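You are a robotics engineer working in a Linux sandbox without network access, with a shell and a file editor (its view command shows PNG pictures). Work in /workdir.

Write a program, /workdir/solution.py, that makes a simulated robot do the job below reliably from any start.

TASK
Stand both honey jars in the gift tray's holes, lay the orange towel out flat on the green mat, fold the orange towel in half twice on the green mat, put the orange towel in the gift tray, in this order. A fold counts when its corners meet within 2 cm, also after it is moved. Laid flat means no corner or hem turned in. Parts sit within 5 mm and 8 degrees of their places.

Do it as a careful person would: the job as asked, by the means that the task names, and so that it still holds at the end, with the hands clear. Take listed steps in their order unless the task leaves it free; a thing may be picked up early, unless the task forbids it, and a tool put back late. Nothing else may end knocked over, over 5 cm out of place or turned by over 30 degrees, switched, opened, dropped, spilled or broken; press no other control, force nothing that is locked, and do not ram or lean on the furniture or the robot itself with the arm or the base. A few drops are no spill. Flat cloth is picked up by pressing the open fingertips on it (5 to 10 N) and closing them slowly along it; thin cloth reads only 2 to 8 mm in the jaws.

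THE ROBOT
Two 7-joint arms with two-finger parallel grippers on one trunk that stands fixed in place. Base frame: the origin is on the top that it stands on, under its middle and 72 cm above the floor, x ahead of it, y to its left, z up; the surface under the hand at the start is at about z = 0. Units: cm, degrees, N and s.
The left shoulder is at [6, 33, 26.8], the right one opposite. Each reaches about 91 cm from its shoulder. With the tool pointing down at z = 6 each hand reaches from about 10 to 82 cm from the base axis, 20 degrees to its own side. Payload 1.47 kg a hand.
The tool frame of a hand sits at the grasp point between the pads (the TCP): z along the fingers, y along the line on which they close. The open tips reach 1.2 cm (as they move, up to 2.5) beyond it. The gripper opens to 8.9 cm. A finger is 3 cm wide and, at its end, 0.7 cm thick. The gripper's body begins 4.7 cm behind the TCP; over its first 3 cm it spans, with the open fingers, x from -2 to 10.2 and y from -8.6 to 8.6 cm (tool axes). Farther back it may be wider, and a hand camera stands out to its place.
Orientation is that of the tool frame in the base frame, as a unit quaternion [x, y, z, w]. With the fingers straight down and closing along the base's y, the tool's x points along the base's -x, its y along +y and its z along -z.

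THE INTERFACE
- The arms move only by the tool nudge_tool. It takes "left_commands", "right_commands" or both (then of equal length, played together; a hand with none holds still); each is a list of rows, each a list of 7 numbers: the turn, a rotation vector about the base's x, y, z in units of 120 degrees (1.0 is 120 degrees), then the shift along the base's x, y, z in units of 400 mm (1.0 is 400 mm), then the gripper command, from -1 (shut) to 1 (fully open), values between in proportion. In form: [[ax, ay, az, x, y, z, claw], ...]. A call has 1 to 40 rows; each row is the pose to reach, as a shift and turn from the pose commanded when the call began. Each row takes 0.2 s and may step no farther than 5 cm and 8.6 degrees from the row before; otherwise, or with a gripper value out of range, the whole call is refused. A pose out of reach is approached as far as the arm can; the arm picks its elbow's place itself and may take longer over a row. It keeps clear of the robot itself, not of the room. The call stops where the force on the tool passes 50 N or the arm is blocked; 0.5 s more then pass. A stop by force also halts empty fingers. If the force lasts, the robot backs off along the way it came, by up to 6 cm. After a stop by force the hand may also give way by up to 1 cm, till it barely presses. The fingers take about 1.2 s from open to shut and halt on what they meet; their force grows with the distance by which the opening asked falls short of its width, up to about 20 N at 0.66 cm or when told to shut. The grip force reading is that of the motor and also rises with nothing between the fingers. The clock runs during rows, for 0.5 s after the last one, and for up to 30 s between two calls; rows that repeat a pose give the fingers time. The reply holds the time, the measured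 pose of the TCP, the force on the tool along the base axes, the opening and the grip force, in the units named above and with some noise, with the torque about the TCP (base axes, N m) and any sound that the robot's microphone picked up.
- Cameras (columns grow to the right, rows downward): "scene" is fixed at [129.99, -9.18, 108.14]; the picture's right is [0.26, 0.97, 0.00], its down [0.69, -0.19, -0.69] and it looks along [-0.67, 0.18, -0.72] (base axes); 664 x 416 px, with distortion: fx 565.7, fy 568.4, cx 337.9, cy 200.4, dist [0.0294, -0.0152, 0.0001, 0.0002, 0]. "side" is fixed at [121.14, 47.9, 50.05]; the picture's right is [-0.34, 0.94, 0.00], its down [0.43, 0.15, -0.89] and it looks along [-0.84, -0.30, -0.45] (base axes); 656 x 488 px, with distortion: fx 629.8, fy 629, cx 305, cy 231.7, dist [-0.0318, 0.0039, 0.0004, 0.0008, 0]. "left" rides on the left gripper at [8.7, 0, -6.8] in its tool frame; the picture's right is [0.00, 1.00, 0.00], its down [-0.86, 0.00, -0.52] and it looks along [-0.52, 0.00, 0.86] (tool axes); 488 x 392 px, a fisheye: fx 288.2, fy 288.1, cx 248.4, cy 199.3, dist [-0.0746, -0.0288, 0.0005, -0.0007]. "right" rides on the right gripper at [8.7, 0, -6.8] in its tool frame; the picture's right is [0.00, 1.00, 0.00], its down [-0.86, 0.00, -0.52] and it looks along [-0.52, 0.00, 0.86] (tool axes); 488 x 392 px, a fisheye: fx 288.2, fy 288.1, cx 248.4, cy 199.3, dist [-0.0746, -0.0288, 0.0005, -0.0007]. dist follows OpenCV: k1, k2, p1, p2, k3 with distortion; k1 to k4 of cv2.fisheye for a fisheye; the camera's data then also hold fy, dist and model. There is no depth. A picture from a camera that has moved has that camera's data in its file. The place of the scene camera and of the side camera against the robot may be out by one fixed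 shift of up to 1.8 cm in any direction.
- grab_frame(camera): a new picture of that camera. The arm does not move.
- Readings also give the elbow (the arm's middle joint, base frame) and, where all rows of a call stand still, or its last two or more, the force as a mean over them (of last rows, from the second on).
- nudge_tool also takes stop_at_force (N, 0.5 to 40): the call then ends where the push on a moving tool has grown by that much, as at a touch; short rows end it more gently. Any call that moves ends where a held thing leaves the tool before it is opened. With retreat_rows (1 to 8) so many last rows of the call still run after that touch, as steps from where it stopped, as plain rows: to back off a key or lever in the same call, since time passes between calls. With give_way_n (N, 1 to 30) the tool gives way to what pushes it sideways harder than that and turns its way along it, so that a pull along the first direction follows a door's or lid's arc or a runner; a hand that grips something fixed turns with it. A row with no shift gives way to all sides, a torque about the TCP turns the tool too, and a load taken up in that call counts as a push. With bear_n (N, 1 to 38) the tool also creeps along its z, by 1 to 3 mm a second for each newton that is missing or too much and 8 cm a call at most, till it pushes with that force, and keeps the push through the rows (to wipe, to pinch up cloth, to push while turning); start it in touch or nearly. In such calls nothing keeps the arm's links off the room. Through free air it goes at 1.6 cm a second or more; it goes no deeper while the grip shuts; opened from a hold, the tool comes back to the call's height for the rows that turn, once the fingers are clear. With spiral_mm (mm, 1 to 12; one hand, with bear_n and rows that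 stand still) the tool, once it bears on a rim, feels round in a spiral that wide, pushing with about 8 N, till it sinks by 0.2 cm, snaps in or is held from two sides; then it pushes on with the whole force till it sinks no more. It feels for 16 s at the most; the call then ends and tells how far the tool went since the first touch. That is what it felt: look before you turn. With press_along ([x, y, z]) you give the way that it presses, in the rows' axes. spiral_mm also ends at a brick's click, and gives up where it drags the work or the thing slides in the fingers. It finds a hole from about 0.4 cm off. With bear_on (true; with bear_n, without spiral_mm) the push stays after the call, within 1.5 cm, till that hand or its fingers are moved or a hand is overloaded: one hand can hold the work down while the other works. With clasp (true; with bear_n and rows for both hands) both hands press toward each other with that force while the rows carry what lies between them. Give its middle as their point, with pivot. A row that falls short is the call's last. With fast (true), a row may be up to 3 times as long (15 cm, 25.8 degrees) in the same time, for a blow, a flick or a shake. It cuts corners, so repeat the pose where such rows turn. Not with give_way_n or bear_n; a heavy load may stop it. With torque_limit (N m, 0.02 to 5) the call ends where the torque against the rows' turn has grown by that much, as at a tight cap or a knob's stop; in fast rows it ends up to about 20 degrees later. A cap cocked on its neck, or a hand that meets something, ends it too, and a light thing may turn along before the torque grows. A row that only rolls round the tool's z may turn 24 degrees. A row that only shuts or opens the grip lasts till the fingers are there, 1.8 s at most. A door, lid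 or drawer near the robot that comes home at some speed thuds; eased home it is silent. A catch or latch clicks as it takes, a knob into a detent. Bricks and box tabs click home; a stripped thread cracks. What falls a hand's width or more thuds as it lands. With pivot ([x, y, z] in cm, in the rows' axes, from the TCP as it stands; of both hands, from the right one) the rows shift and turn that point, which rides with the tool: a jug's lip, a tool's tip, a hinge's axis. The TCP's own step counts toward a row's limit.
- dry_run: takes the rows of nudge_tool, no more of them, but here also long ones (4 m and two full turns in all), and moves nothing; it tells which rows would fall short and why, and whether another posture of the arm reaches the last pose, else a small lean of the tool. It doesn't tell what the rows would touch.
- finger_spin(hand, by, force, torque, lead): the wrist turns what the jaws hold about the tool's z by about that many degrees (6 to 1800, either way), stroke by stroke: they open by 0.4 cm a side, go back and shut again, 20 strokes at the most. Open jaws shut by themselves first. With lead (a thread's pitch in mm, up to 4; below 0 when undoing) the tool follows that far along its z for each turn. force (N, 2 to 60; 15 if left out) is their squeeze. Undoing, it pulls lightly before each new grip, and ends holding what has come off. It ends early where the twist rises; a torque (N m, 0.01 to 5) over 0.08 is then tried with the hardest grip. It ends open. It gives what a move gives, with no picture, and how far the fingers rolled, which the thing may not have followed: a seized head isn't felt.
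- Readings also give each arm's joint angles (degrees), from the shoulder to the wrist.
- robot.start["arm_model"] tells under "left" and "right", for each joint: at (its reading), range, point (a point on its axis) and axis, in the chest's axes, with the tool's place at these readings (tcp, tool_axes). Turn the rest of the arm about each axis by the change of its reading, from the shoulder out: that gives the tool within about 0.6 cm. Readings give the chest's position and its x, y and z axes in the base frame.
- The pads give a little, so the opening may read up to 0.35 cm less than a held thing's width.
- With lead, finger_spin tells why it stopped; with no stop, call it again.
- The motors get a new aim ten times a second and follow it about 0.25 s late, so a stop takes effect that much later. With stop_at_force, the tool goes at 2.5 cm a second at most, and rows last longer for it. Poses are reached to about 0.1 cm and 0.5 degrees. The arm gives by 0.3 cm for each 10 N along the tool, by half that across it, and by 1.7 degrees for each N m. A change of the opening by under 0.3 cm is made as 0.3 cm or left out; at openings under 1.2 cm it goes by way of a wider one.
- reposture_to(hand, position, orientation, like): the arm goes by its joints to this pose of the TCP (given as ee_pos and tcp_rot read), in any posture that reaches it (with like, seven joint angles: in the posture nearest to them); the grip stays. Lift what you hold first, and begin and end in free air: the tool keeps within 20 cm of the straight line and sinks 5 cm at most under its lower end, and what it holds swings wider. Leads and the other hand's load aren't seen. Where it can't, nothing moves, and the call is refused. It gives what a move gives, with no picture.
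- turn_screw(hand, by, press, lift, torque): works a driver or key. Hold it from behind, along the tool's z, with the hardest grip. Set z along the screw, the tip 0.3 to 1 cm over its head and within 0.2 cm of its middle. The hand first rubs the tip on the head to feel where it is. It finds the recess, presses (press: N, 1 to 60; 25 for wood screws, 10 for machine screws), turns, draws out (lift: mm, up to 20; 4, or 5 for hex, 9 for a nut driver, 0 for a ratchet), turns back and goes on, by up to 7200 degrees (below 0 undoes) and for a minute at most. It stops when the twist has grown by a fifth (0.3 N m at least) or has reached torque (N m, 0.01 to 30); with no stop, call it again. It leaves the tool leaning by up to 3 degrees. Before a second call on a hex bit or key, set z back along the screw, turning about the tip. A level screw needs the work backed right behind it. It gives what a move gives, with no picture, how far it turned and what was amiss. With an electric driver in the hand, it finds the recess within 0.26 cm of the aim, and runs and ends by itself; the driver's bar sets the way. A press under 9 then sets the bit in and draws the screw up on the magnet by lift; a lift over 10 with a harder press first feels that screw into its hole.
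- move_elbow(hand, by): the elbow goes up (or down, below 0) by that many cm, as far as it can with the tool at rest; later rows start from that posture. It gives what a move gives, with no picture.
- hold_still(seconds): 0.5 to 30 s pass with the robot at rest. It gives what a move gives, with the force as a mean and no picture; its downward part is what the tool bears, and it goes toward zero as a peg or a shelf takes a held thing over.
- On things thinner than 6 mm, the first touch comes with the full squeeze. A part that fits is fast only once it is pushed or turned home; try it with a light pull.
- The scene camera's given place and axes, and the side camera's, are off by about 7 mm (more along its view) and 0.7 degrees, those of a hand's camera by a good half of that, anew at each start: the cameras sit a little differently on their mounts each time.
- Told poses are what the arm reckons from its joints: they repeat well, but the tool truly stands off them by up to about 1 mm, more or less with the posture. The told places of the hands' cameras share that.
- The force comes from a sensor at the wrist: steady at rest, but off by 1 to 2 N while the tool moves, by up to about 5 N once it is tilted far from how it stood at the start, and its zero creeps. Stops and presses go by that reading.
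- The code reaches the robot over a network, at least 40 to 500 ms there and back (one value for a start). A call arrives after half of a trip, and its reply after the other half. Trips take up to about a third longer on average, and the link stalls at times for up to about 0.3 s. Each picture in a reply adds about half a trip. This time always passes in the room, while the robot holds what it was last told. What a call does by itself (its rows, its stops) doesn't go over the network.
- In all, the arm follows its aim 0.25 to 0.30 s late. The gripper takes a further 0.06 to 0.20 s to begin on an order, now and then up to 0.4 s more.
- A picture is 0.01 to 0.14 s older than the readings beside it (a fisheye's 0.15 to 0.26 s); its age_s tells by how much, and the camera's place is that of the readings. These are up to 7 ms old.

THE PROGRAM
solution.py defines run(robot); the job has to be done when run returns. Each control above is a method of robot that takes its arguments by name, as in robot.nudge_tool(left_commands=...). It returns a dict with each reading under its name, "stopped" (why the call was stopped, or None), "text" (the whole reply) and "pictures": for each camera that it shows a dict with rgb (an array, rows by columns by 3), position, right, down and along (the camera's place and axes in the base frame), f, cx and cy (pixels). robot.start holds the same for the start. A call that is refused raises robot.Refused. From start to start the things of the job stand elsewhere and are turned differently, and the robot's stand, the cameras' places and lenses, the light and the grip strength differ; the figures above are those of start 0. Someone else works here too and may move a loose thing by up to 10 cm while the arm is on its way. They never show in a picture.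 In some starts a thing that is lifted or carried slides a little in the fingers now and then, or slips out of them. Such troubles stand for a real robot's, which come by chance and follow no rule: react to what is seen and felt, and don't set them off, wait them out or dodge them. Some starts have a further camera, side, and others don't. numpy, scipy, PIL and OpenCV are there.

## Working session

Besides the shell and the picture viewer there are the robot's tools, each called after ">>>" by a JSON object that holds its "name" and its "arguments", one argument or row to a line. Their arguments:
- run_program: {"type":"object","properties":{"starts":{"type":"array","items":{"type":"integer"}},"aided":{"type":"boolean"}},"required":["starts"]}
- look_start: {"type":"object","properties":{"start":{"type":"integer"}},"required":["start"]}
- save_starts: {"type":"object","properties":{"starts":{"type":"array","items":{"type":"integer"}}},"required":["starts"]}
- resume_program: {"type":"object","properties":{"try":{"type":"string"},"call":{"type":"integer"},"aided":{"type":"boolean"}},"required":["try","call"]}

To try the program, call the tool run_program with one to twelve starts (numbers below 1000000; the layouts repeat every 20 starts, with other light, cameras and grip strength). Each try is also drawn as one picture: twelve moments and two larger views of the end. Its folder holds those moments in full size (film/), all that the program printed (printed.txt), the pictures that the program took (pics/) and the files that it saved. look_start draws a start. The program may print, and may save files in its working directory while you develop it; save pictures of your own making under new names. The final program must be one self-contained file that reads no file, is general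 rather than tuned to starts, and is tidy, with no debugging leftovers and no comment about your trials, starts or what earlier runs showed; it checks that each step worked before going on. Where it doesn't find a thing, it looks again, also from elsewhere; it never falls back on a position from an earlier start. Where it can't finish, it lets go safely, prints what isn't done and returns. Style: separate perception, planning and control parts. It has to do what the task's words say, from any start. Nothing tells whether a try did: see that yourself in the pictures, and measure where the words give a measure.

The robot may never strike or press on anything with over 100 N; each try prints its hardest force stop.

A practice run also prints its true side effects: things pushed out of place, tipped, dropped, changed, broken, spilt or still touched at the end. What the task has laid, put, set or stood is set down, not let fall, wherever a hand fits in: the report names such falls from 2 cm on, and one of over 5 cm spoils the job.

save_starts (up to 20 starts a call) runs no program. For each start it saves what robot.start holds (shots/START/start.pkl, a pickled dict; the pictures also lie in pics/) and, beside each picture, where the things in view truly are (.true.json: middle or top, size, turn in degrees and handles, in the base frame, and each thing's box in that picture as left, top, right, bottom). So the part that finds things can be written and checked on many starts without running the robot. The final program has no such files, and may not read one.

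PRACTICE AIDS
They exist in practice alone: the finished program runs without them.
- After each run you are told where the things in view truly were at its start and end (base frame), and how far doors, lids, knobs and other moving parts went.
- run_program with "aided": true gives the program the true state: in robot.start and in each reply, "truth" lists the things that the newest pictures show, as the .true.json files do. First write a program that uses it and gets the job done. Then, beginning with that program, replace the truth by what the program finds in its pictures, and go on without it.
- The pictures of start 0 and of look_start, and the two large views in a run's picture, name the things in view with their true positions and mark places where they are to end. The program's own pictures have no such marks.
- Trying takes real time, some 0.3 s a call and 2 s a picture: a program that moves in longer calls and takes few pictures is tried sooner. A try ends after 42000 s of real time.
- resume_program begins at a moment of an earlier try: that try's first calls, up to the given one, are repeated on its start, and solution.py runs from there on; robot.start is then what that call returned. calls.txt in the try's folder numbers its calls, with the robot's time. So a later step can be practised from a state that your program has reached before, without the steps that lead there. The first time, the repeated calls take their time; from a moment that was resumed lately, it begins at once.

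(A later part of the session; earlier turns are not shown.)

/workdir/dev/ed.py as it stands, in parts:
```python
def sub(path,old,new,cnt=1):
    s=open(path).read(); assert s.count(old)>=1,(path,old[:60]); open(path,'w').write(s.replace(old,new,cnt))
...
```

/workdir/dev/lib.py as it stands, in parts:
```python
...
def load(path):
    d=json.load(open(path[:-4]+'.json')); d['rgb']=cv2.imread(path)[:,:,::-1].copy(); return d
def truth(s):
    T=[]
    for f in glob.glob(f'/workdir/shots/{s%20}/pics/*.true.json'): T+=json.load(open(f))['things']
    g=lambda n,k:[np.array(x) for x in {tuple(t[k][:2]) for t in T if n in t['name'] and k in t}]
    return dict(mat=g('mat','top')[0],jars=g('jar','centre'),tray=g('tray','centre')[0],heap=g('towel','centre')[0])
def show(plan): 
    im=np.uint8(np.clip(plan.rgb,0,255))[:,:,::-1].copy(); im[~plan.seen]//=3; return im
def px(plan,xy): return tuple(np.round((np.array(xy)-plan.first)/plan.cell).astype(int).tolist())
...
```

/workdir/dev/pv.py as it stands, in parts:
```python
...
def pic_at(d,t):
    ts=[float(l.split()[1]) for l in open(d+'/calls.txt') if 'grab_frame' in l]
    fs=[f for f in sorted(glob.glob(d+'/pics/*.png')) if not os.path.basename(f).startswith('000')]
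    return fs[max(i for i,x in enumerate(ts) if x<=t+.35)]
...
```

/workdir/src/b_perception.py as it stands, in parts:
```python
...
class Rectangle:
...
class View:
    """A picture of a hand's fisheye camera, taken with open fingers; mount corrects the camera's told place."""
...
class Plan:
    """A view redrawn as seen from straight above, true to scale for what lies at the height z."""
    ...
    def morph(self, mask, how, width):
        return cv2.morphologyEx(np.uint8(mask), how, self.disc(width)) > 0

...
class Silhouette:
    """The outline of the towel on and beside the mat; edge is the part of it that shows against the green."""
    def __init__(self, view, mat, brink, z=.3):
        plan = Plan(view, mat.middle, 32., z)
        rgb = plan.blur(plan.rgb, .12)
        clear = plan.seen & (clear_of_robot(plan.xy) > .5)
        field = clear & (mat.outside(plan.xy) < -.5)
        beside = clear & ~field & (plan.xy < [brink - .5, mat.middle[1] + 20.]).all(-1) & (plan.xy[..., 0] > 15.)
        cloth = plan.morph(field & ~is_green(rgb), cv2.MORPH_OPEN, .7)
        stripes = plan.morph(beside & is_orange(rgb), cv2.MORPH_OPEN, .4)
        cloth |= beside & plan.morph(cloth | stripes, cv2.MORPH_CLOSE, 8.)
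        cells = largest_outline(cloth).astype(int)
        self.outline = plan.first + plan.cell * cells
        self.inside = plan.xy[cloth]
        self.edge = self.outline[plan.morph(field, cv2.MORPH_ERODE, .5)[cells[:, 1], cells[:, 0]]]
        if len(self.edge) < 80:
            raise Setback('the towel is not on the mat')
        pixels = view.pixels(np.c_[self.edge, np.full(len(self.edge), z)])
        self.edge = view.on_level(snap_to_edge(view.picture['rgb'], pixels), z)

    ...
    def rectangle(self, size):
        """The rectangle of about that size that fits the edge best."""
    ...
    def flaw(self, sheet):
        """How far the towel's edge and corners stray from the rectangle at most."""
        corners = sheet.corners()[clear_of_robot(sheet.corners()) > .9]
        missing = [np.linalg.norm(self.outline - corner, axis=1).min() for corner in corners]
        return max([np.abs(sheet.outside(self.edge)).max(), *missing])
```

```bash
cd /workdir && cat src/e_job.py
```

```text
# ------------------------------------------------------------------ the job

class Job:
    def __init__(self, robot):
        self.hands = Hands(robot)
        self.mounts = {hand: np.zeros(6) for hand in HANDS}
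        self.mat = self.brink = self.tray = None

    # Looking

    def look(self, hand, goal, **others):
        return View(self.hands.picture(hand, goal, **others), self.mounts[hand])

    def search(self, what, lookouts, find):
        """Looks from one place after another till find makes the thing out."""
        for xy, height in lookouts:
            hand = nearest_hand(np.array(xy))
            other = HANDS[hand == 'left']
            found = find(self.look(hand, watching(xy, height), **{other: parked(other)}))
            if found is not None:
                return found
        raise Setback(f'{what} is nowhere to be seen')

    def survey(self):
        """Finds the mat, and by its straight sides how the hand cameras truly sit."""
        self.hands.reposture('right', pose((35, -30), 30))
        self.hands.reposture('left', pose((38, 22), 32))
        mat = self.search('the mat', [((40, 12), 46), ((40, -20), 46), ((40, 40), 46)], rough_mat)
        over = np.array([max(mat.middle[0], 32.), mat.middle[1]])
        pictures = [('left', self.hands.picture('left', watching(over, height, yaw, 31.), right=parked('right')))
                    for height, yaw in ((44, 100), (46, 180), (38, 260))]
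        mat = Rectangle.around(np.concatenate([mat_points(View(picture)) for _, picture in pictures]))
        pictures += [('right', self.hands.picture('right', watching(over - [0, 8], 42, yaw, 25.), left=parked('left')))
                     for yaw in (200, 265)]
        self.mat, self.mounts = fit_mat(pictures, mat)
        self.brink = find_brink(View(pictures[0][1], self.mounts['left']), self.mat)

    def beside_mat(self, x, y):
        return np.array([max(self.mat.middle[0] + x, 30.), self.mat.middle[1] + y])

    def locate_tray(self):
        lookouts = [(self.beside_mat(x, y), 44) for x, y in ((4, 37), (12, 30), (-4, 42), (4, -37))]
        self.tray = self.search('the tray', lookouts, find_tray)

    def loose_jars(self):
        def find(view):
            holes = np.array([[*self.tray.place(*hole), z] for hole in HOLES for z in (HOLE_RIM, JAR_HEIGHT)])
            holes = view.on_level(view.pixels(holes), JAR_HEIGHT)
            return [lid for lid in find_lids(view, view.origin[:2], 32.)
                    if np.linalg.norm(holes - lid, axis=1).min() > 3. and clear_of_robot(lid) > 0] or None

        lookouts = [(self.beside_mat(x, y), 40) for x, y in ((2, 14), (12, 5), (-8, 5), (0, -15), (0, 40))]
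        return self.search('a jar', lookouts, find)

    def silhouette(self, xy, height=46., hand='left', **others):
        return Silhouette(self.look(hand, watching(xy, height), **others), self.mat, self.brink)

    # The jars

    def stand_jars(self):
        self.locate_tray()
        hand = nearest_hand(self.tray.middle)
        holes = sorted(HOLES, key=lambda hole: np.linalg.norm(self.tray.place(*hole) - SHOULDER[hand]))
        if np.linalg.norm(lean_to_reach(hand, self.tray.place(*holes[0]))) < 5:
            holes.reverse()
        for count, hole in enumerate(holes):
            self.fill_hole(hand, hole, holes[:count])

    def fill_hole(self, hand, hole, filled):
        for _ in range(6):
            place = self.tray.place(*hole)
            view = self.look(hand, fingertips(hand, place, 17., easy_yaw(hand, place), FULL_GAP))
            if any(np.linalg.norm(lid - place) < 1. for lid in find_lids(view, place, 5., JAR_HEIGHT + TRAY_FLOOR)):
                return
            try:
                place = find_hole(view, place)
                if place is None:
                    raise Setback('the hole is not where it was')
                self.move_jar(hand, place, [self.tray.place(*other) for other in filled])
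            except Setback as setback:
                self.recover(setback)
                self.locate_tray()
        raise Setback('a jar does not stand in its hole')

    def move_jar(self, hand, hole, seated):
        jars = sorted(self.loose_jars(), key=lambda jar: np.linalg.norm(jar - hole))
        others = jars[1:] + seated
        for take, put in jar_grips(hand, jars[0], hole, others)[:12]:
            if self.hands.can_follow({hand: way_round(hand, self.hands.aim[hand], take, 16.)
                                      + way_round(hand, take, put, 16.)}):
                break
        else:
            raise Setback('the jar is out of reach')
        view = self.look(hand, changed(take, z=19., gap=FULL_GAP))
        lids = [lid for lid in find_lids(view, jars[0], 6.) if np.linalg.norm(lid - jars[0]) < 2.]
        if not lids:
            raise Setback('the jar is not where it was')
        take = changed(take, xy=lids[0])
        self.hands.take_jar(hand, take)
        take, put = changed(take, gap=0.), changed(put, gap=0.)
        way = way_round(hand, take, raised(put, 5.), JAR_GRIP + TRAY_RIM + 3.4)
        if any(distance_to_way(way, other) < 8.2 for other in others):
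            way = way_round(hand, take, raised(put, 5.), JAR_GRIP + JAR_HEIGHT + 3.)
        self.hands.carry({hand: way})
        try:
            self.hands.seat_jar(hand, put)
        except Setback:
            self.hands.carry({hand: way_round(hand, self.hands.aim[hand], raised(take, 3.), 18.)})
            raise
        self.hands.let_go([hand], JAR_GAP - .3)

    # Spreading the towel

    def insist(self, hands, pinch):
        """Calls pinch, with the number of the try, till it doesn't fail."""
        for count in range(2):
            try:
                return pinch(count)
            except Setback:
                self.hands.put_back([hand for hand in hands if self.hands.at(hand)[2] < 8.] or hands)
        return pinch(2)

    def take_tip(self, hand, over, direction, **others):
        """Pinches the corner that sticks out farthest in that direction."""
        def pinch(count):
            tip = self.silhouette(over, 36., hand, **others).tip(direction)
            self.hands.pinch({hand: tip_grip(hand, *tip, 4.2 + count)})

        self.insist([hand], pinch)

    def trail(self, hand):
        """Trails the towel, held anywhere, over the mat; the left hand takes the corner that comes last."""
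        x, y = np.clip(self.mat.middle[0], 33., 40.), self.mat.middle[1]
        side, first, clear = (1, y + 22., 42.) if hand == 'left' else (-1, y - 33., 24.)
        top = pose((x, first), 42.)
        self.hands.carry({hand: [changed(self.hands.aim[hand], z=clear), top, top, top, pose((x, first - 2 * side), 39.),
                                 pose((x, first - 42 * side), 21.), pose((x, first - 49 * side), 4.)]})
        self.hands.let_go([hand], 6.)
        self.take_tip('left', (x, y + 5. * side - 5.), heading(90 * side), right=parked('right'))

    def take_corner(self, heap):
        """Gets a corner of the towel into the left hand."""
        if self.mat.outside(heap) < -6.:
            return self.take_tip('left', (max(heap[0], 34.), heap[1]), heading(-70 if heap[1] > self.mat.middle[1] - 8 else 70),
                                 right=parked('right'))
        hand, other = HANDS if heap[1] > self.mat.middle[1] else HANDS[::-1]
        grip = fingertips(hand, heap, .3, 180., 7.)
        self.hands.travel({other: parked(other), hand: raised(grip, 7.)})
        self.hands.lower(hand, grip, 4.)
        self.hands.gather([hand], 2., force=5.)
        self.trail(hand)

    def take_diagonal(self, middle):
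        """From one corner in the left hand to opposite corners in both; returns their distance."""
        hands = self.hands
        top = fingertips('left', (35., -2.), 53., lean=25. * heading(-50))
        for _ in range(4):
            hands.carry({'left': [changed(hands.aim['left'], z=max(hands.aim['left'][2], 24.)), top, top, top,
                                  raised(top, -2.), pose((35, 32), 37.), pose((35, 37), 29.)]})
            try:
                tail = self.silhouette((36., 8.), 36., 'right').tip(heading(-90))
            except Setback:
                tail = None
            if tail is None or tail[0][1] > 18.:
                hands.travel({'right': parked('right')})
                self.trail('left')
                continue
            self.take_tip('right', (36., 8.), heading(-90))
            hands.carry(in_turn(both_hands(middle, 30., 30.)))
            span = hands.stretch(middle, 30., 55.)
            if span > TOWEL_LENGTH + 1.5:
                return span
            hands.carry(in_turn(both_hands(np.array([35., middle[1]]), 30., 14.)))
            hands.let_go(['right'])
            hands.travel({'right': parked('right')})
        raise Setback('the hands do not get opposite corners')

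    def take_long_hem(self, heap):
        """From any heap to both hands holding the ends of a long hem; returns their distance."""
        hands, y = self.hands, self.mat.middle[1] - 4.
        start, end = np.array([min(self.brink - 4., 53.), y]), np.array([25., y])
        self.take_corner(heap)
        span = self.take_diagonal(start)
        self.lay(start, end, span, 25., drag=3.)
        hands.carry(in_turn(both_hands(end, span - 3., 7.), both_hands(end, span - 3., 7.)))
        view = View(hands.snapshot('right'), self.mounts['right'])
        hand, side = ('left', 1) if stripe_bearing(view, end + [3.5, 14. - span / 2]) > 0 else ('right', -1)
        hands.carry(in_turn(both_hands(end, span, .8)))
        hands.let_go([hand])
        self.take_tip(hand, (min(start[0] - 7., 44.), y + 8. * side), heading(25 * side))

        middle = np.array([30., y + 3.])
        hands.carry(in_turn(both_hands(middle, 26., 34.)))
        span = hands.stretch(middle, 34., 45.)
        if span < TOWEL_WIDTH - 2:
            raise Setback('the hands do not hold a long hem')
        return span

    def lay(self, start, end, span, hanging, yaw=180., roll=0., drag=0.):
        """Lays down what hangs from both hands."""
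        stations = [both_hands(xy, span, height, -90., yaw, lean)
                    for xy, height, lean in laying_down(start, end, hanging, roll, drag)]
        self.hands.carry(in_turn(stations[0], stations[0]))
        self.hands.carry(in_turn(*stations[1:]), step=2.5)

    def take_far_side(self, sheet):
        """Pinches a ridge at both ends of the far hem and returns the hands' distance."""
        span, middle = sheet.size[1] - 3.4, sheet.place(sheet.size[0] / 2 - 3.2, 0.)
        self.insist(HANDS, lambda count: self.hands.pinch(
            both_hands(middle, span - count, 0., sheet.turn - 90., sheet.turn + 90., gap=4.2 + count / 2)))
        self.hands.carry(in_turn(both_hands(middle - [12., 0.], self.hands.span(), 20., yaw=90.)))
        return self.hands.span()

    def spread(self, heap):
        """Lays the towel flat and returns its rectangle.

        The held hem is let go just beyond the table's edge, where its creases fall open, and then drawn back.
        """
        place, hands = spreading_place(self.mat), self.hands
        y = max(place.middle[1], self.mat.middle[1] - 2.)
        span, yaw, hanging, beyond = self.take_long_hem(heap), 180., TOWEL_WIDTH - 1., 5.
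        for _ in range(3):
            end = np.array([self.brink + beyond, y])
            self.lay(np.array([max(end[0] - hanging - 9., 19.), y]), end, span, hanging, yaw, drag=3.)
            hands.let_go(HANDS)
            cloth = self.silhouette((self.brink - 16., y), 40., right=parked('right'))
            sheet = cloth.rectangle(place.size)
            if abs(sheet.size[1] - TOWEL_LENGTH) > 6. or cloth.outline[:, 0].min() > self.brink - 17.:
                self.draw_back(cloth)
                break
            self.slide(Rectangle(sheet.place((TOWEL_WIDTH - sheet.size[0]) / 2, 0.), sheet.turn, place.size), place)
            cloth = self.silhouette(place.middle + [2, 0], right=parked('right'))
            sheet = cloth.rectangle(place.size)
            if cloth.flaw(sheet) < 1. and np.abs(sheet.size - place.size).max() < .9:
                return sheet
            if cloth.flaw(sheet) > 7.:
                break
            span, yaw, hanging, beyond = self.take_far_side(sheet), 90., TOWEL_WIDTH - 3., 3.
        raise Setback('the towel does not lie flat')

    def draw_back(self, cloth):
        """Draws a towel that lies askew over the table's edge back onto the mat."""
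        tip, inward = cloth.tip(heading(180.))
        self.hands.pinch({'left': tip_grip('left', tip, inward, 5.)})
        self.hands.carry({'left': [fingertips('left', (22., self.mat.middle[1] - 4.), 10.)]})
        self.hands.put_back(['left'])

    def slide(self, sheet, place):
        spots = {'left': (3. - TOWEL_WIDTH / 2, 10.), 'right': (3. - TOWEL_WIDTH / 2, -16.)}
        self.hands.drag(*({hand: fingertips(hand, where.place(*spot)) for hand, spot in spots.items()}
                          for where in (sheet, place)))

    # Folding and packing

    def fold(self, sheet, crease_x, gaps, inset, offset, gathered, rise, force, spare, roll, least):
        """Lifts the towel by the ends of its middle line, turns it a quarter and lays it down doubled."""
        hands, span, hanging = self.hands, sheet.size[0] - 2 * inset, sheet.size[1] / 2
        hands.pinch({hand: both_hands(sheet.place(0., offset), span, 0., sheet.turn, 180. + sheet.turn, gap=gap)[hand]
                     for hand, gap in zip(HANDS, gaps)}, gathered, rise, least, force)
        crease = np.array([crease_x, self.mat.middle[1] - 8.])
        start = np.array([max(crease_x - hanging - 1.2 - spare, 15.5), crease[1]])
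        turning = np.linspace([*sheet.middle, sheet.turn], [*start, -90.], 7)
        hands.carry(in_turn(*[both_hands(np.array(xy), span, hanging + 2., line, line + 180.) for *xy, line in turning]))
        self.lay(start, crease, span, hanging, 90., roll)
        hands.let_go(HANDS, 3.)
        cloth = self.silhouette(crease - [hanging / 2 - 1., 0.], hanging + 14., right=parked('right'))
        return cloth.rectangle(np.array([hanging, sheet.size[0]]))

    def fold_twice(self, sheet):
        far = self.mat.middle[0] + self.mat.size[0] / 2
        return self.fold(self.fold(sheet, min(far - 1.3, 50.), **FOLDS[0]), min(far - 3., 44.), **FOLDS[1])

    def pack(self, packet, gap, inset, gathered, rise, force, roll, start):
        """Takes the folded towel by the middle of its spine and lays it in the tray."""
        hands, hanging = self.hands, TOWEL_WIDTH / 2
        self.locate_tray()
        hands.pinch({'left': fingertips('left', packet.place(packet.size[0] / 2 - inset, 0.), 0., 90. + packet.turn, gap)},
                    gathered, rise, .3, force)
        yaw = nearest_turn(self.tray.turn, 180.)
        middle, along = self.tray.place(*COMPARTMENT), heading(yaw - 90.)
        way = [fingertips('left', xy, height + TRAY_FLOOR + .5, yaw, 0., lean) for xy, height, lean
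               in laying_down(middle - along * start, middle + along * (hanging / 2 - 1.), hanging - 2., roll)]
        hands.carry({'left': way_round('left', hands.aim['left'], way[0], hanging + TRAY_RIM + 7.)}, step=2.5)
        hands.carry({'left': way}, step=2.)
        hands.let_go(['left'], 3.5)
        self.look('left', watching(middle, 30.))

    def locate_heap(self):
        lookouts = [(self.beside_mat(x, y), 44) for x, y in ((5, -22), (5, 5), (15, -35), (-5, -40))]
        return self.search('the towel', lookouts, lambda view: find_heap(view, self.mat, self.tray))

    def recover(self, setback):
        """Sets down what the hands hold, the towel over the mat, and opens them."""
        hands = self.hands
        holding = [hand for hand in HANDS if hands.aim[hand][6] < 1. and hands.width(hand) > .05]
        if holding and max(hands.width(hand) for hand in holding) < 3.:
            shift = self.beside_mat(-3., -4.) - np.mean([hands.at(hand)[:2] for hand in holding], axis=0)
            above = {hand: changed(hands.aim[hand], z=max(hands.at(hand)[2], 14.)) for hand in holding}
            hands.follow({hand: [p, fingertips(hand, p[:2] + shift, p[2] - 2.5, p[3])] for hand, p in above.items()})
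            hands.follow({hand: [changed(hands.aim[hand], z=8.)] for hand in holding}, step=3.)
        if holding:
            hands.follow({hand: [changed(hands.aim[hand], z=3.2)] for hand in holding}, step=1., stop_at_force=4.)
        for hand in HANDS:
            hands.let_go([hand], max(hands.width(hand) + 1.5, 4.) if hands.width(hand) < 7 else FULL_GAP)


def run(robot):
    job = Job(robot)
    job.survey()
    job.stand_jars()
    for _ in range(2):
        try:
            job.pack(job.fold_twice(job.spread(job.locate_heap())), **PACK)
            break
        except Setback as setback:
            job.recover(setback)
    job.hands.travel({hand: parked(hand) for hand in HANDS})
```

```bash
cd /workdir && cat dev/trace.py dev/x3.py dev/s.py dev/pv.py dev/lib.py dev/build.sh dev/ed.py
```

```text
# ---- development tracing
import functools, os, time, traceback
LOG=open('log.txt','w'); DEPTH=[0]; CUR={}
np.set_printoptions(precision=1,suppress=True,linewidth=250)
def log(*a): print('%6.1f'%CUR['A'].readings['time'],' '*DEPTH[0],*a,file=LOG,flush=True)
def things():
    T=CUR['A'].readings.get('truth') or []
    return T['things'] if isinstance(T,dict) else T
def tw():
    t=[t for t in things() if 'towel' in t['name']]
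    return t[0] if t else None
def tws():
    t=tw()
    if not t: return ''
    c=np.array(t['own_corners']); d=lambda i,j:round(float(np.linalg.norm(c[i]-c[j])),1)
    return 'C%s o%.2f top%.1f d%s'%(str(c.tolist()).replace(' ',''),t['lies_open'],t['top_z'],str([d(0,1),d(1,2),d(2,3),d(3,0),d(0,2),d(1,3)]).replace(' ',''))
def hs():
    L=CUR['A'].readings
    return ' '.join('%s%s w%.2f'%(h[0],str(np.round(L[h+'_ee_pos'],1).tolist()).replace(' ',''),L[h+'_grip_width']) for h in HANDS)
def fmt(r):
    if isinstance(r,Rectangle): return 'R(%s %.1f %s)'%(r.middle,r.turn,r.size)
    if isinstance(r,(float,np.floating)): return '%.2f'%r
    if isinstance(r,(tuple,list)): return ' '.join(fmt(x) for x in r)
    if isinstance(r,np.ndarray): return str(r)
    return '' if r is None or not isinstance(r,(str,int,bool)) else str(r)
def trace(cls,name,state=True):
    f=getattr(cls,name)
    @functools.wraps(f)
    def g(*a,**k):
        DEPTH[0]+=1
        try: r=f(*a,**k)
        except Setback as e:
            DEPTH[0]-=1
            if not getattr(e,'told',0): log('!!',name,str(e)[:200],hs(),tws()); e.told=1
            raise
        DEPTH[0]-=1
        log(name,fmt(r),*((hs(),tws()) if state else ()))
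        return r
    setattr(cls,name,g)
_init=Arms.__init__
def init(s,robot): CUR['A']=s; CUR['n']=0; _init(s,robot)
Arms.__init__=init
_follow=Arms.follow
def follow(s,ways,*a,**k):
    r=_follow(s,ways,*a,**k)
    if r and 'stop_at_force' not in k: log('   stop:',r[:110],hs(),'goal',*[w[-1] for w in ways.values()],*[np.round(s.readings[h+'_joint angles']).astype(int) for h in ways])
    return r
Arms.follow=follow
for n in ('gather','stretch','let_go','drag','take_jar','seat_jar'): trace(Hands,n)
for n in ('rectangle','flaw'): trace(Silhouette,n,False)
trace(Silhouette,'tip')
for n in ('survey','locate_tray','loose_jars','fill_hole','move_jar','take_long_hem','trail','take_far_side','draw_back'): trace(Job,n,False)
for n in ('spread','slide','fold','pack','recover'): trace(Job,n)
import json
DATA=open('data.jsonl','w')
def rec(tag,**k):
    t=tw(); A=CUR['A']
    d=dict(tag=tag,t=A.readings['time'],cycle=CUR.get('cycle'),C=t and t['own_corners'],open=t and t['lies_open'],top=t and t['top_z'],
           tips={h:np.round(A.tips(h),2).tolist() for h in HANDS},w={h:A.width(h) for h in HANDS},**k)
    print(json.dumps(d,default=lambda o:[*np.round(o.middle,2),round(o.turn,2),*np.round(o.size,2)] if isinstance(o,Rectangle) else np.round(o,3).tolist()),file=DATA,flush=True)
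def after(cls,name,fn):
    f=getattr(cls,name)
    def g(*a,**k):
        r=f(*a,**k); fn(r,*a,**k); return r
    setattr(cls,name,g)
after(Hands,'gather',lambda r,*a,**k: rec('gather'))
after(Hands,'carry',lambda r,*a,**k: rec('carry'))
after(Silhouette,'rectangle',lambda r,s,size: rec('rect',R=r,flaw=Silhouette.flaw.__wrapped__(s,r)))
for n in ('spread','fold','pack'): after(Job,n,lambda r,*a,n=n,**k: rec(n,R=r))
_sb=stripe_bearing
def stripe_bearing(*a): r=_sb(*a); log('stripes','%.0f'%r); return r
after(Job,'survey',lambda r,J: log('brink',J.brink-J.mat.middle[0]))
def jars(): return [t for t in things() if 'jar' in t['name']]
S=int(os.getcwd().split('start')[-1]) if 'start' in os.getcwd() else 0
_run=run
def run(robot):
    try: _run(robot)
    except Exception: traceback.print_exc(file=LOG); LOG.flush(); raise
    log('END',hs(),tws(),'cpu',round(time.process_time()))
def _run(robot):
    J=Job(robot); H=J.hands; J.survey()
    try: J.stand_jars()
    except Setback: return
    rng=np.random.default_rng(S); heap=None; c=0
    while H.readings['time']<600 and c<6:
        CUR['cycle']=c; c+=1
        FOLDS[0].update(spare=rng.choice([3.,7.]))
        FOLDS[1].update(offset=rng.choice([-.4,0]),spare=rng.choice([3.,7.]))
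        PACK.update(start=rng.choice([6.5,13.]),**[dict(gap=7.8,inset=3.2,gathered=3.),dict(gap=7.8,inset=2.,gathered=2.)][(S+c)%2])
        rec('params',F=FOLDS,P=PACK); log('note |')
        try:
            h,heap=heap,None
            J.pack(J.fold_twice(J.spread(J.locate_heap() if h is None else h)),**PACK); heap=J.tray.place(*COMPARTMENT)
        except Setback as e: J.recover(e)
    try: H.travel({h:parked(h) for h in HANDS})
    except Setback: pass
"""compact digest of the logs of a run: s.py 031 [start...]"""
import re,sys,glob,json,numpy as np
fs=sorted(glob.glob(f'/workdir/runs/{sys.argv[1]}_start*/log.txt'),key=lambda f:int(f.split('start')[-1].split('/')[0]))
def num(x): return ('%.1f'%x)
for f in fs:
    s=f.split('start')[-1].split('/')[0]
    if sys.argv[2:] and s not in sys.argv[2:]: continue
    out=[]; last=None; jars=False
    for l in open(f):
        w=l.split()
        if len(w)<2: continue
        m=re.search(r'C(\[\[.*?\]\]) o([\d.]+) top([\d.]+)',l); C=np.array(json.loads(m.group(1))) if m else None
        H={h:(np.array(json.loads(p)),float(x)) for h,p,x in re.findall(r'([lr])(\[[-\d.,]+\]) w(-?[\d.]+)',l)}
        k=w[1]
        if k=='note': out.append(' '.join(w[2:]).replace('|','\n   '))
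        if k=='tip' and C is not None:
            tip=np.array(re.findall(r'-?\d+\.?\d*',l.split('tip')[1])[:2],float); out.append('t%.0f'%np.linalg.norm(C[:,:2]-tip,axis=1).min())
        if k=='gather': out.append('w'+'/'.join('%d'%(100*h[1]+.5) for h in H.values() if h[0][2]<7.5 and h[1]<3))
        if k=='stretch': out.append('S%.0f'%float(w[2]))
        if k=='flaw': out.append('flaw'+w[2])
        if k=='rectangle': r=[float(x) for x in re.findall(r'-?\d+\.?\d*',l.split('rectangle')[1])]; out.append('[%.1fx%.1f]'%(r[3],r[4]))
        if k=='!!': out.append('!!'+w[2]+':'+' '.join(l.split(w[2],1)[1].split(' l[')[0].split(';')[0].split()[-4:])+'@'+w[0].split('.')[0])
        if k=='stripes': out.append('LR'[float(w[2])<0]+w[2].strip('-'))
        if k in('trail','take_far_side','draw_back'): out.append({'trail':'tr','take_far_side':'FAR','draw_back':'BACK'}[k])
        if k=='slide': out.append('slid')
        if k in('spread','fold','pack','END') and C is not None:
            d=lambda i,j:np.linalg.norm(C[i]-C[j])
            if k=='spread': out.append('FLAT o%s top%s'%(m.group(2),m.group(3)))
            elif k=='fold' and d(0,1)>20: out.append('F1 %s,%s'%(num(d(1,2)),num(d(0,3))))
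            else: out.append({'fold':'F2','pack':'PACK','END':'END@'+w[0].split('.')[0]}[k]+' %s'%num(max(d(i,j) for i in range(4) for j in range(4))))
        if 'Error' in l or 'Setback:' in l: out.append(l.strip()[:150])
        if C is not None: last=C
    print(s+':',*out)
"""pv.py RUN cols w reach start:time[:x:y] ... : plan views (x right, y down) of the picture taken last before that time"""
import sys,re
exec(open('/workdir/dev/lib.py').read())
def pic_at(d,t):
    ts=[float(l.split()[1]) for l in open(d+'/calls.txt') if 'grab_frame' in l]
    fs=[f for f in sorted(glob.glob(d+'/pics/*.png')) if not os.path.basename(f).startswith('000')]
    return fs[max(i for i,x in enumerate(ts) if x<=t+.35)]
if __name__=='__main__':
    ims=[]
    for a in sys.argv[5:]:
        s,t,*xy=a.split(':'); d=f'/workdir/runs/{sys.argv[1]}_start{s}'
        v=View(load(pic_at(d,float(t)))); reach=float(sys.argv[4])
        if reach:
            p=Plan(v,np.array(xy,float) if xy else truth(int(s))['mat'],reach,.3,reach/200); im=show(p)
        else: im=v.picture['rgb'][:,:,::-1].copy()
        cv2.putText(im,f'{s}:{t}',(4,20),0,.7,(0,0,255),2); ims.append(im)
    mont(ims,'/workdir/dev/m.png',int(sys.argv[2]),int(sys.argv[3]))
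import glob,json,sys,os,time
for f in ('a_head','b_perception','c_planning','d_control'):
    if os.path.exists(f'/workdir/src/{f}.py'): exec(open(f'/workdir/src/{f}.py').read())
sys.path.insert(0,'/workdir/dev')
from mont import mont
def load(path):
    d=json.load(open(path[:-4]+'.json')); d['rgb']=cv2.imread(path)[:,:,::-1].copy(); return d
def truth(s):
    T=[]
    for f in glob.glob(f'/workdir/shots/{s%20}/pics/*.true.json'): T+=json.load(open(f))['things']
    g=lambda n,k:[np.array(x) for x in {tuple(t[k][:2]) for t in T if n in t['name'] and k in t}]
    return dict(mat=g('mat','top')[0],jars=g('jar','centre'),tray=g('tray','centre')[0],heap=g('towel','centre')[0])
def show(plan): 
    im=np.uint8(np.clip(plan.rgb,0,255))[:,:,::-1].copy(); im[~plan.seen]//=3; return im
def px(plan,xy): return tuple(np.round((np.array(xy)-plan.first)/plan.cell).astype(int).tolist())
np.set_printoptions(precision=2,suppress=True,linewidth=200)
#!/bin/bash
# usage: build.sh [dev files...]
cd /workdir; cat src/[a-e]_*.py "$@" > solution.py; python3 -m pyflakes solution.py 2>/dev/null; python3 -c "import solution"
def sub(path,old,new,cnt=1):
    s=open(path).read(); assert s.count(old)>=1,(path,old[:60]); open(path,'w').write(s.replace(old,new,cnt))
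def cut(path,a,b,new):
    s=open(path).read(); i=s.index(a); j=s.index(b,i) if b else len(s); open(path,'w').write(s[:i]+new+s[j:])
A,B,C,D,E='src/a_head.py','src/b_perception.py','src/c_planning.py','src/d_control.py','src/e_job.py'
```

```bash
cd /workdir; python3 dev/pv.py 032 2 700 34 3:671; ls runs | tail -20
```

```text
030_start6
030_start8
031_start0
031_start1
031_start11
031_start16
031_start18
031_start2
031_start7
031_start9
032_start0
032_start1
032_start11
032_start14
032_start16
032_start19
032_start2
032_start3
032_start7
032_start9
```

View /workdir/dev/m.png

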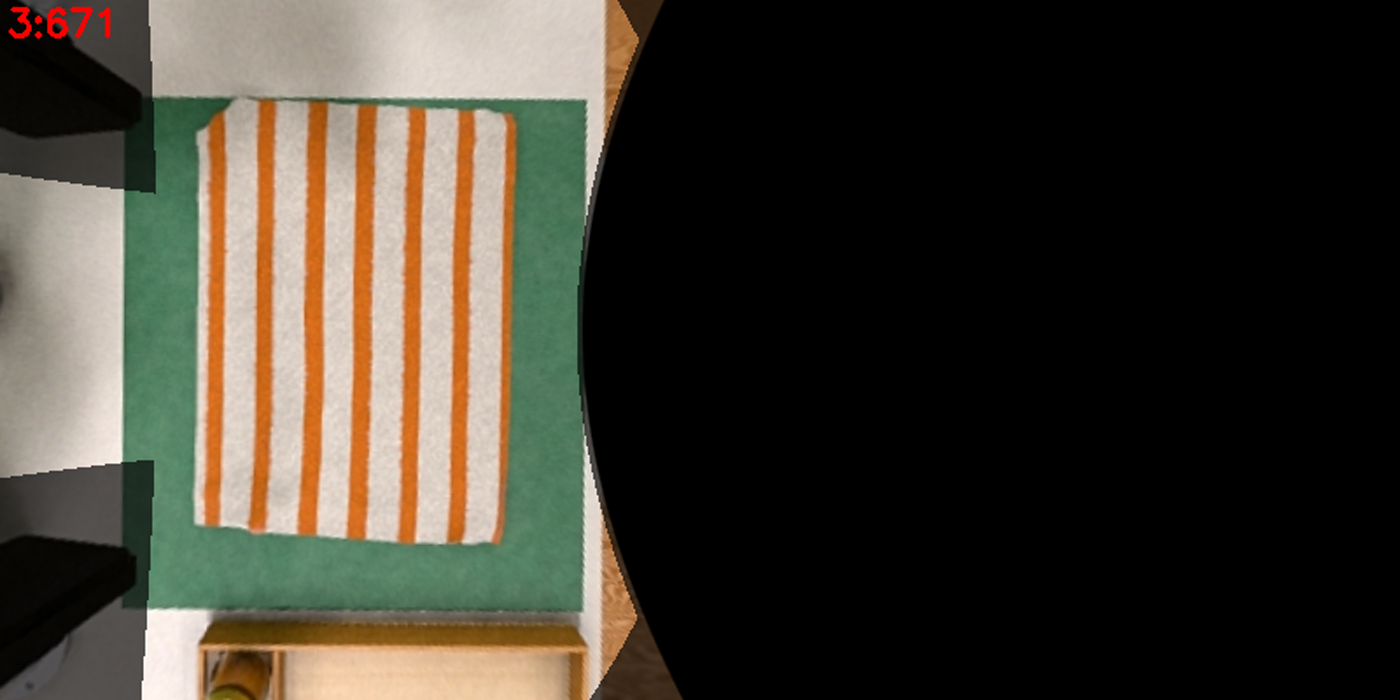

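```bash
cd /workdir && cat > dev/t5.py <<'EOF'
exec(open('/workdir/dev/pv.py').read().split("if __name__")[0])
d='/workdir/runs/032_start3'
v=View(load(pic_at(d,671)))
mat=Rectangle(truth(3)['mat'],0.,np.array([46.,51.]))
s=Silhouette(v,mat,mat.middle[0]+25)
p=Plan(v,mat.middle,32.,.3); im=show(p)
for q in s.inside[::3]: im[px(p,q)[::-1]]=(255,0,0)
for q in s.outline: im[px(p,q)[::-1]]=(0,0,255)
cv2.imwrite('dev/m.png',cv2.resize(im,None,fx=2,fy=2))
r=s.rectangle(np.array([31.5,43])); print(r,s.flaw(r))
EOF
python3 dev/t5.py
```

```text
Rectangle(middle=array([40.37,  2.46]), turn=np.float64(1.5992809920202395), size=array([30.45, 42.48])) 6.058257457329777
```

View /workdir/dev/m.png

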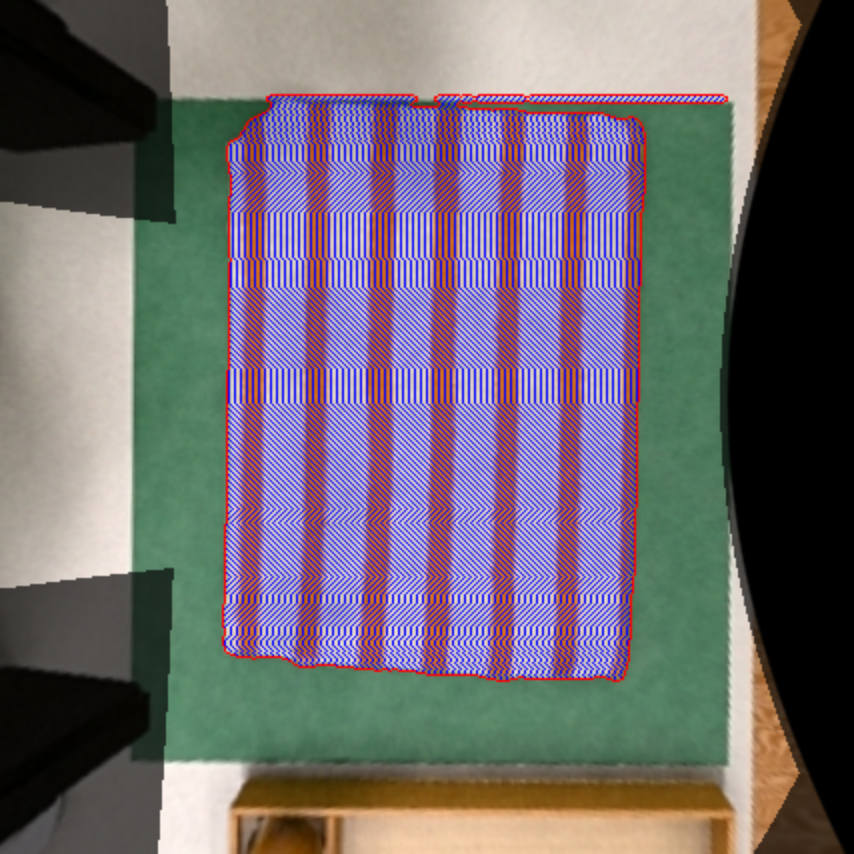

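```bash
cd /workdir && python3 - <<'EOF'
exec(open('dev/ed.py').read())
sub(B,"""        stripes = plan.morph(beside""","""        cloth &= plan.morph(plan.morph(cloth, cv2.MORPH_OPEN, 1.7), cv2.MORPH_DILATE, 3.5)
        stripes = plan.morph(beside""")
EOF
python3 dev/t5.py; dev/build.sh dev/trace.py dev/x3.py
```

```text
Rectangle(middle=array([40.35,  2.42]), turn=np.float64(1.3795911140151864), size=array([30.43, 42.58])) 1.9259473069856554
```

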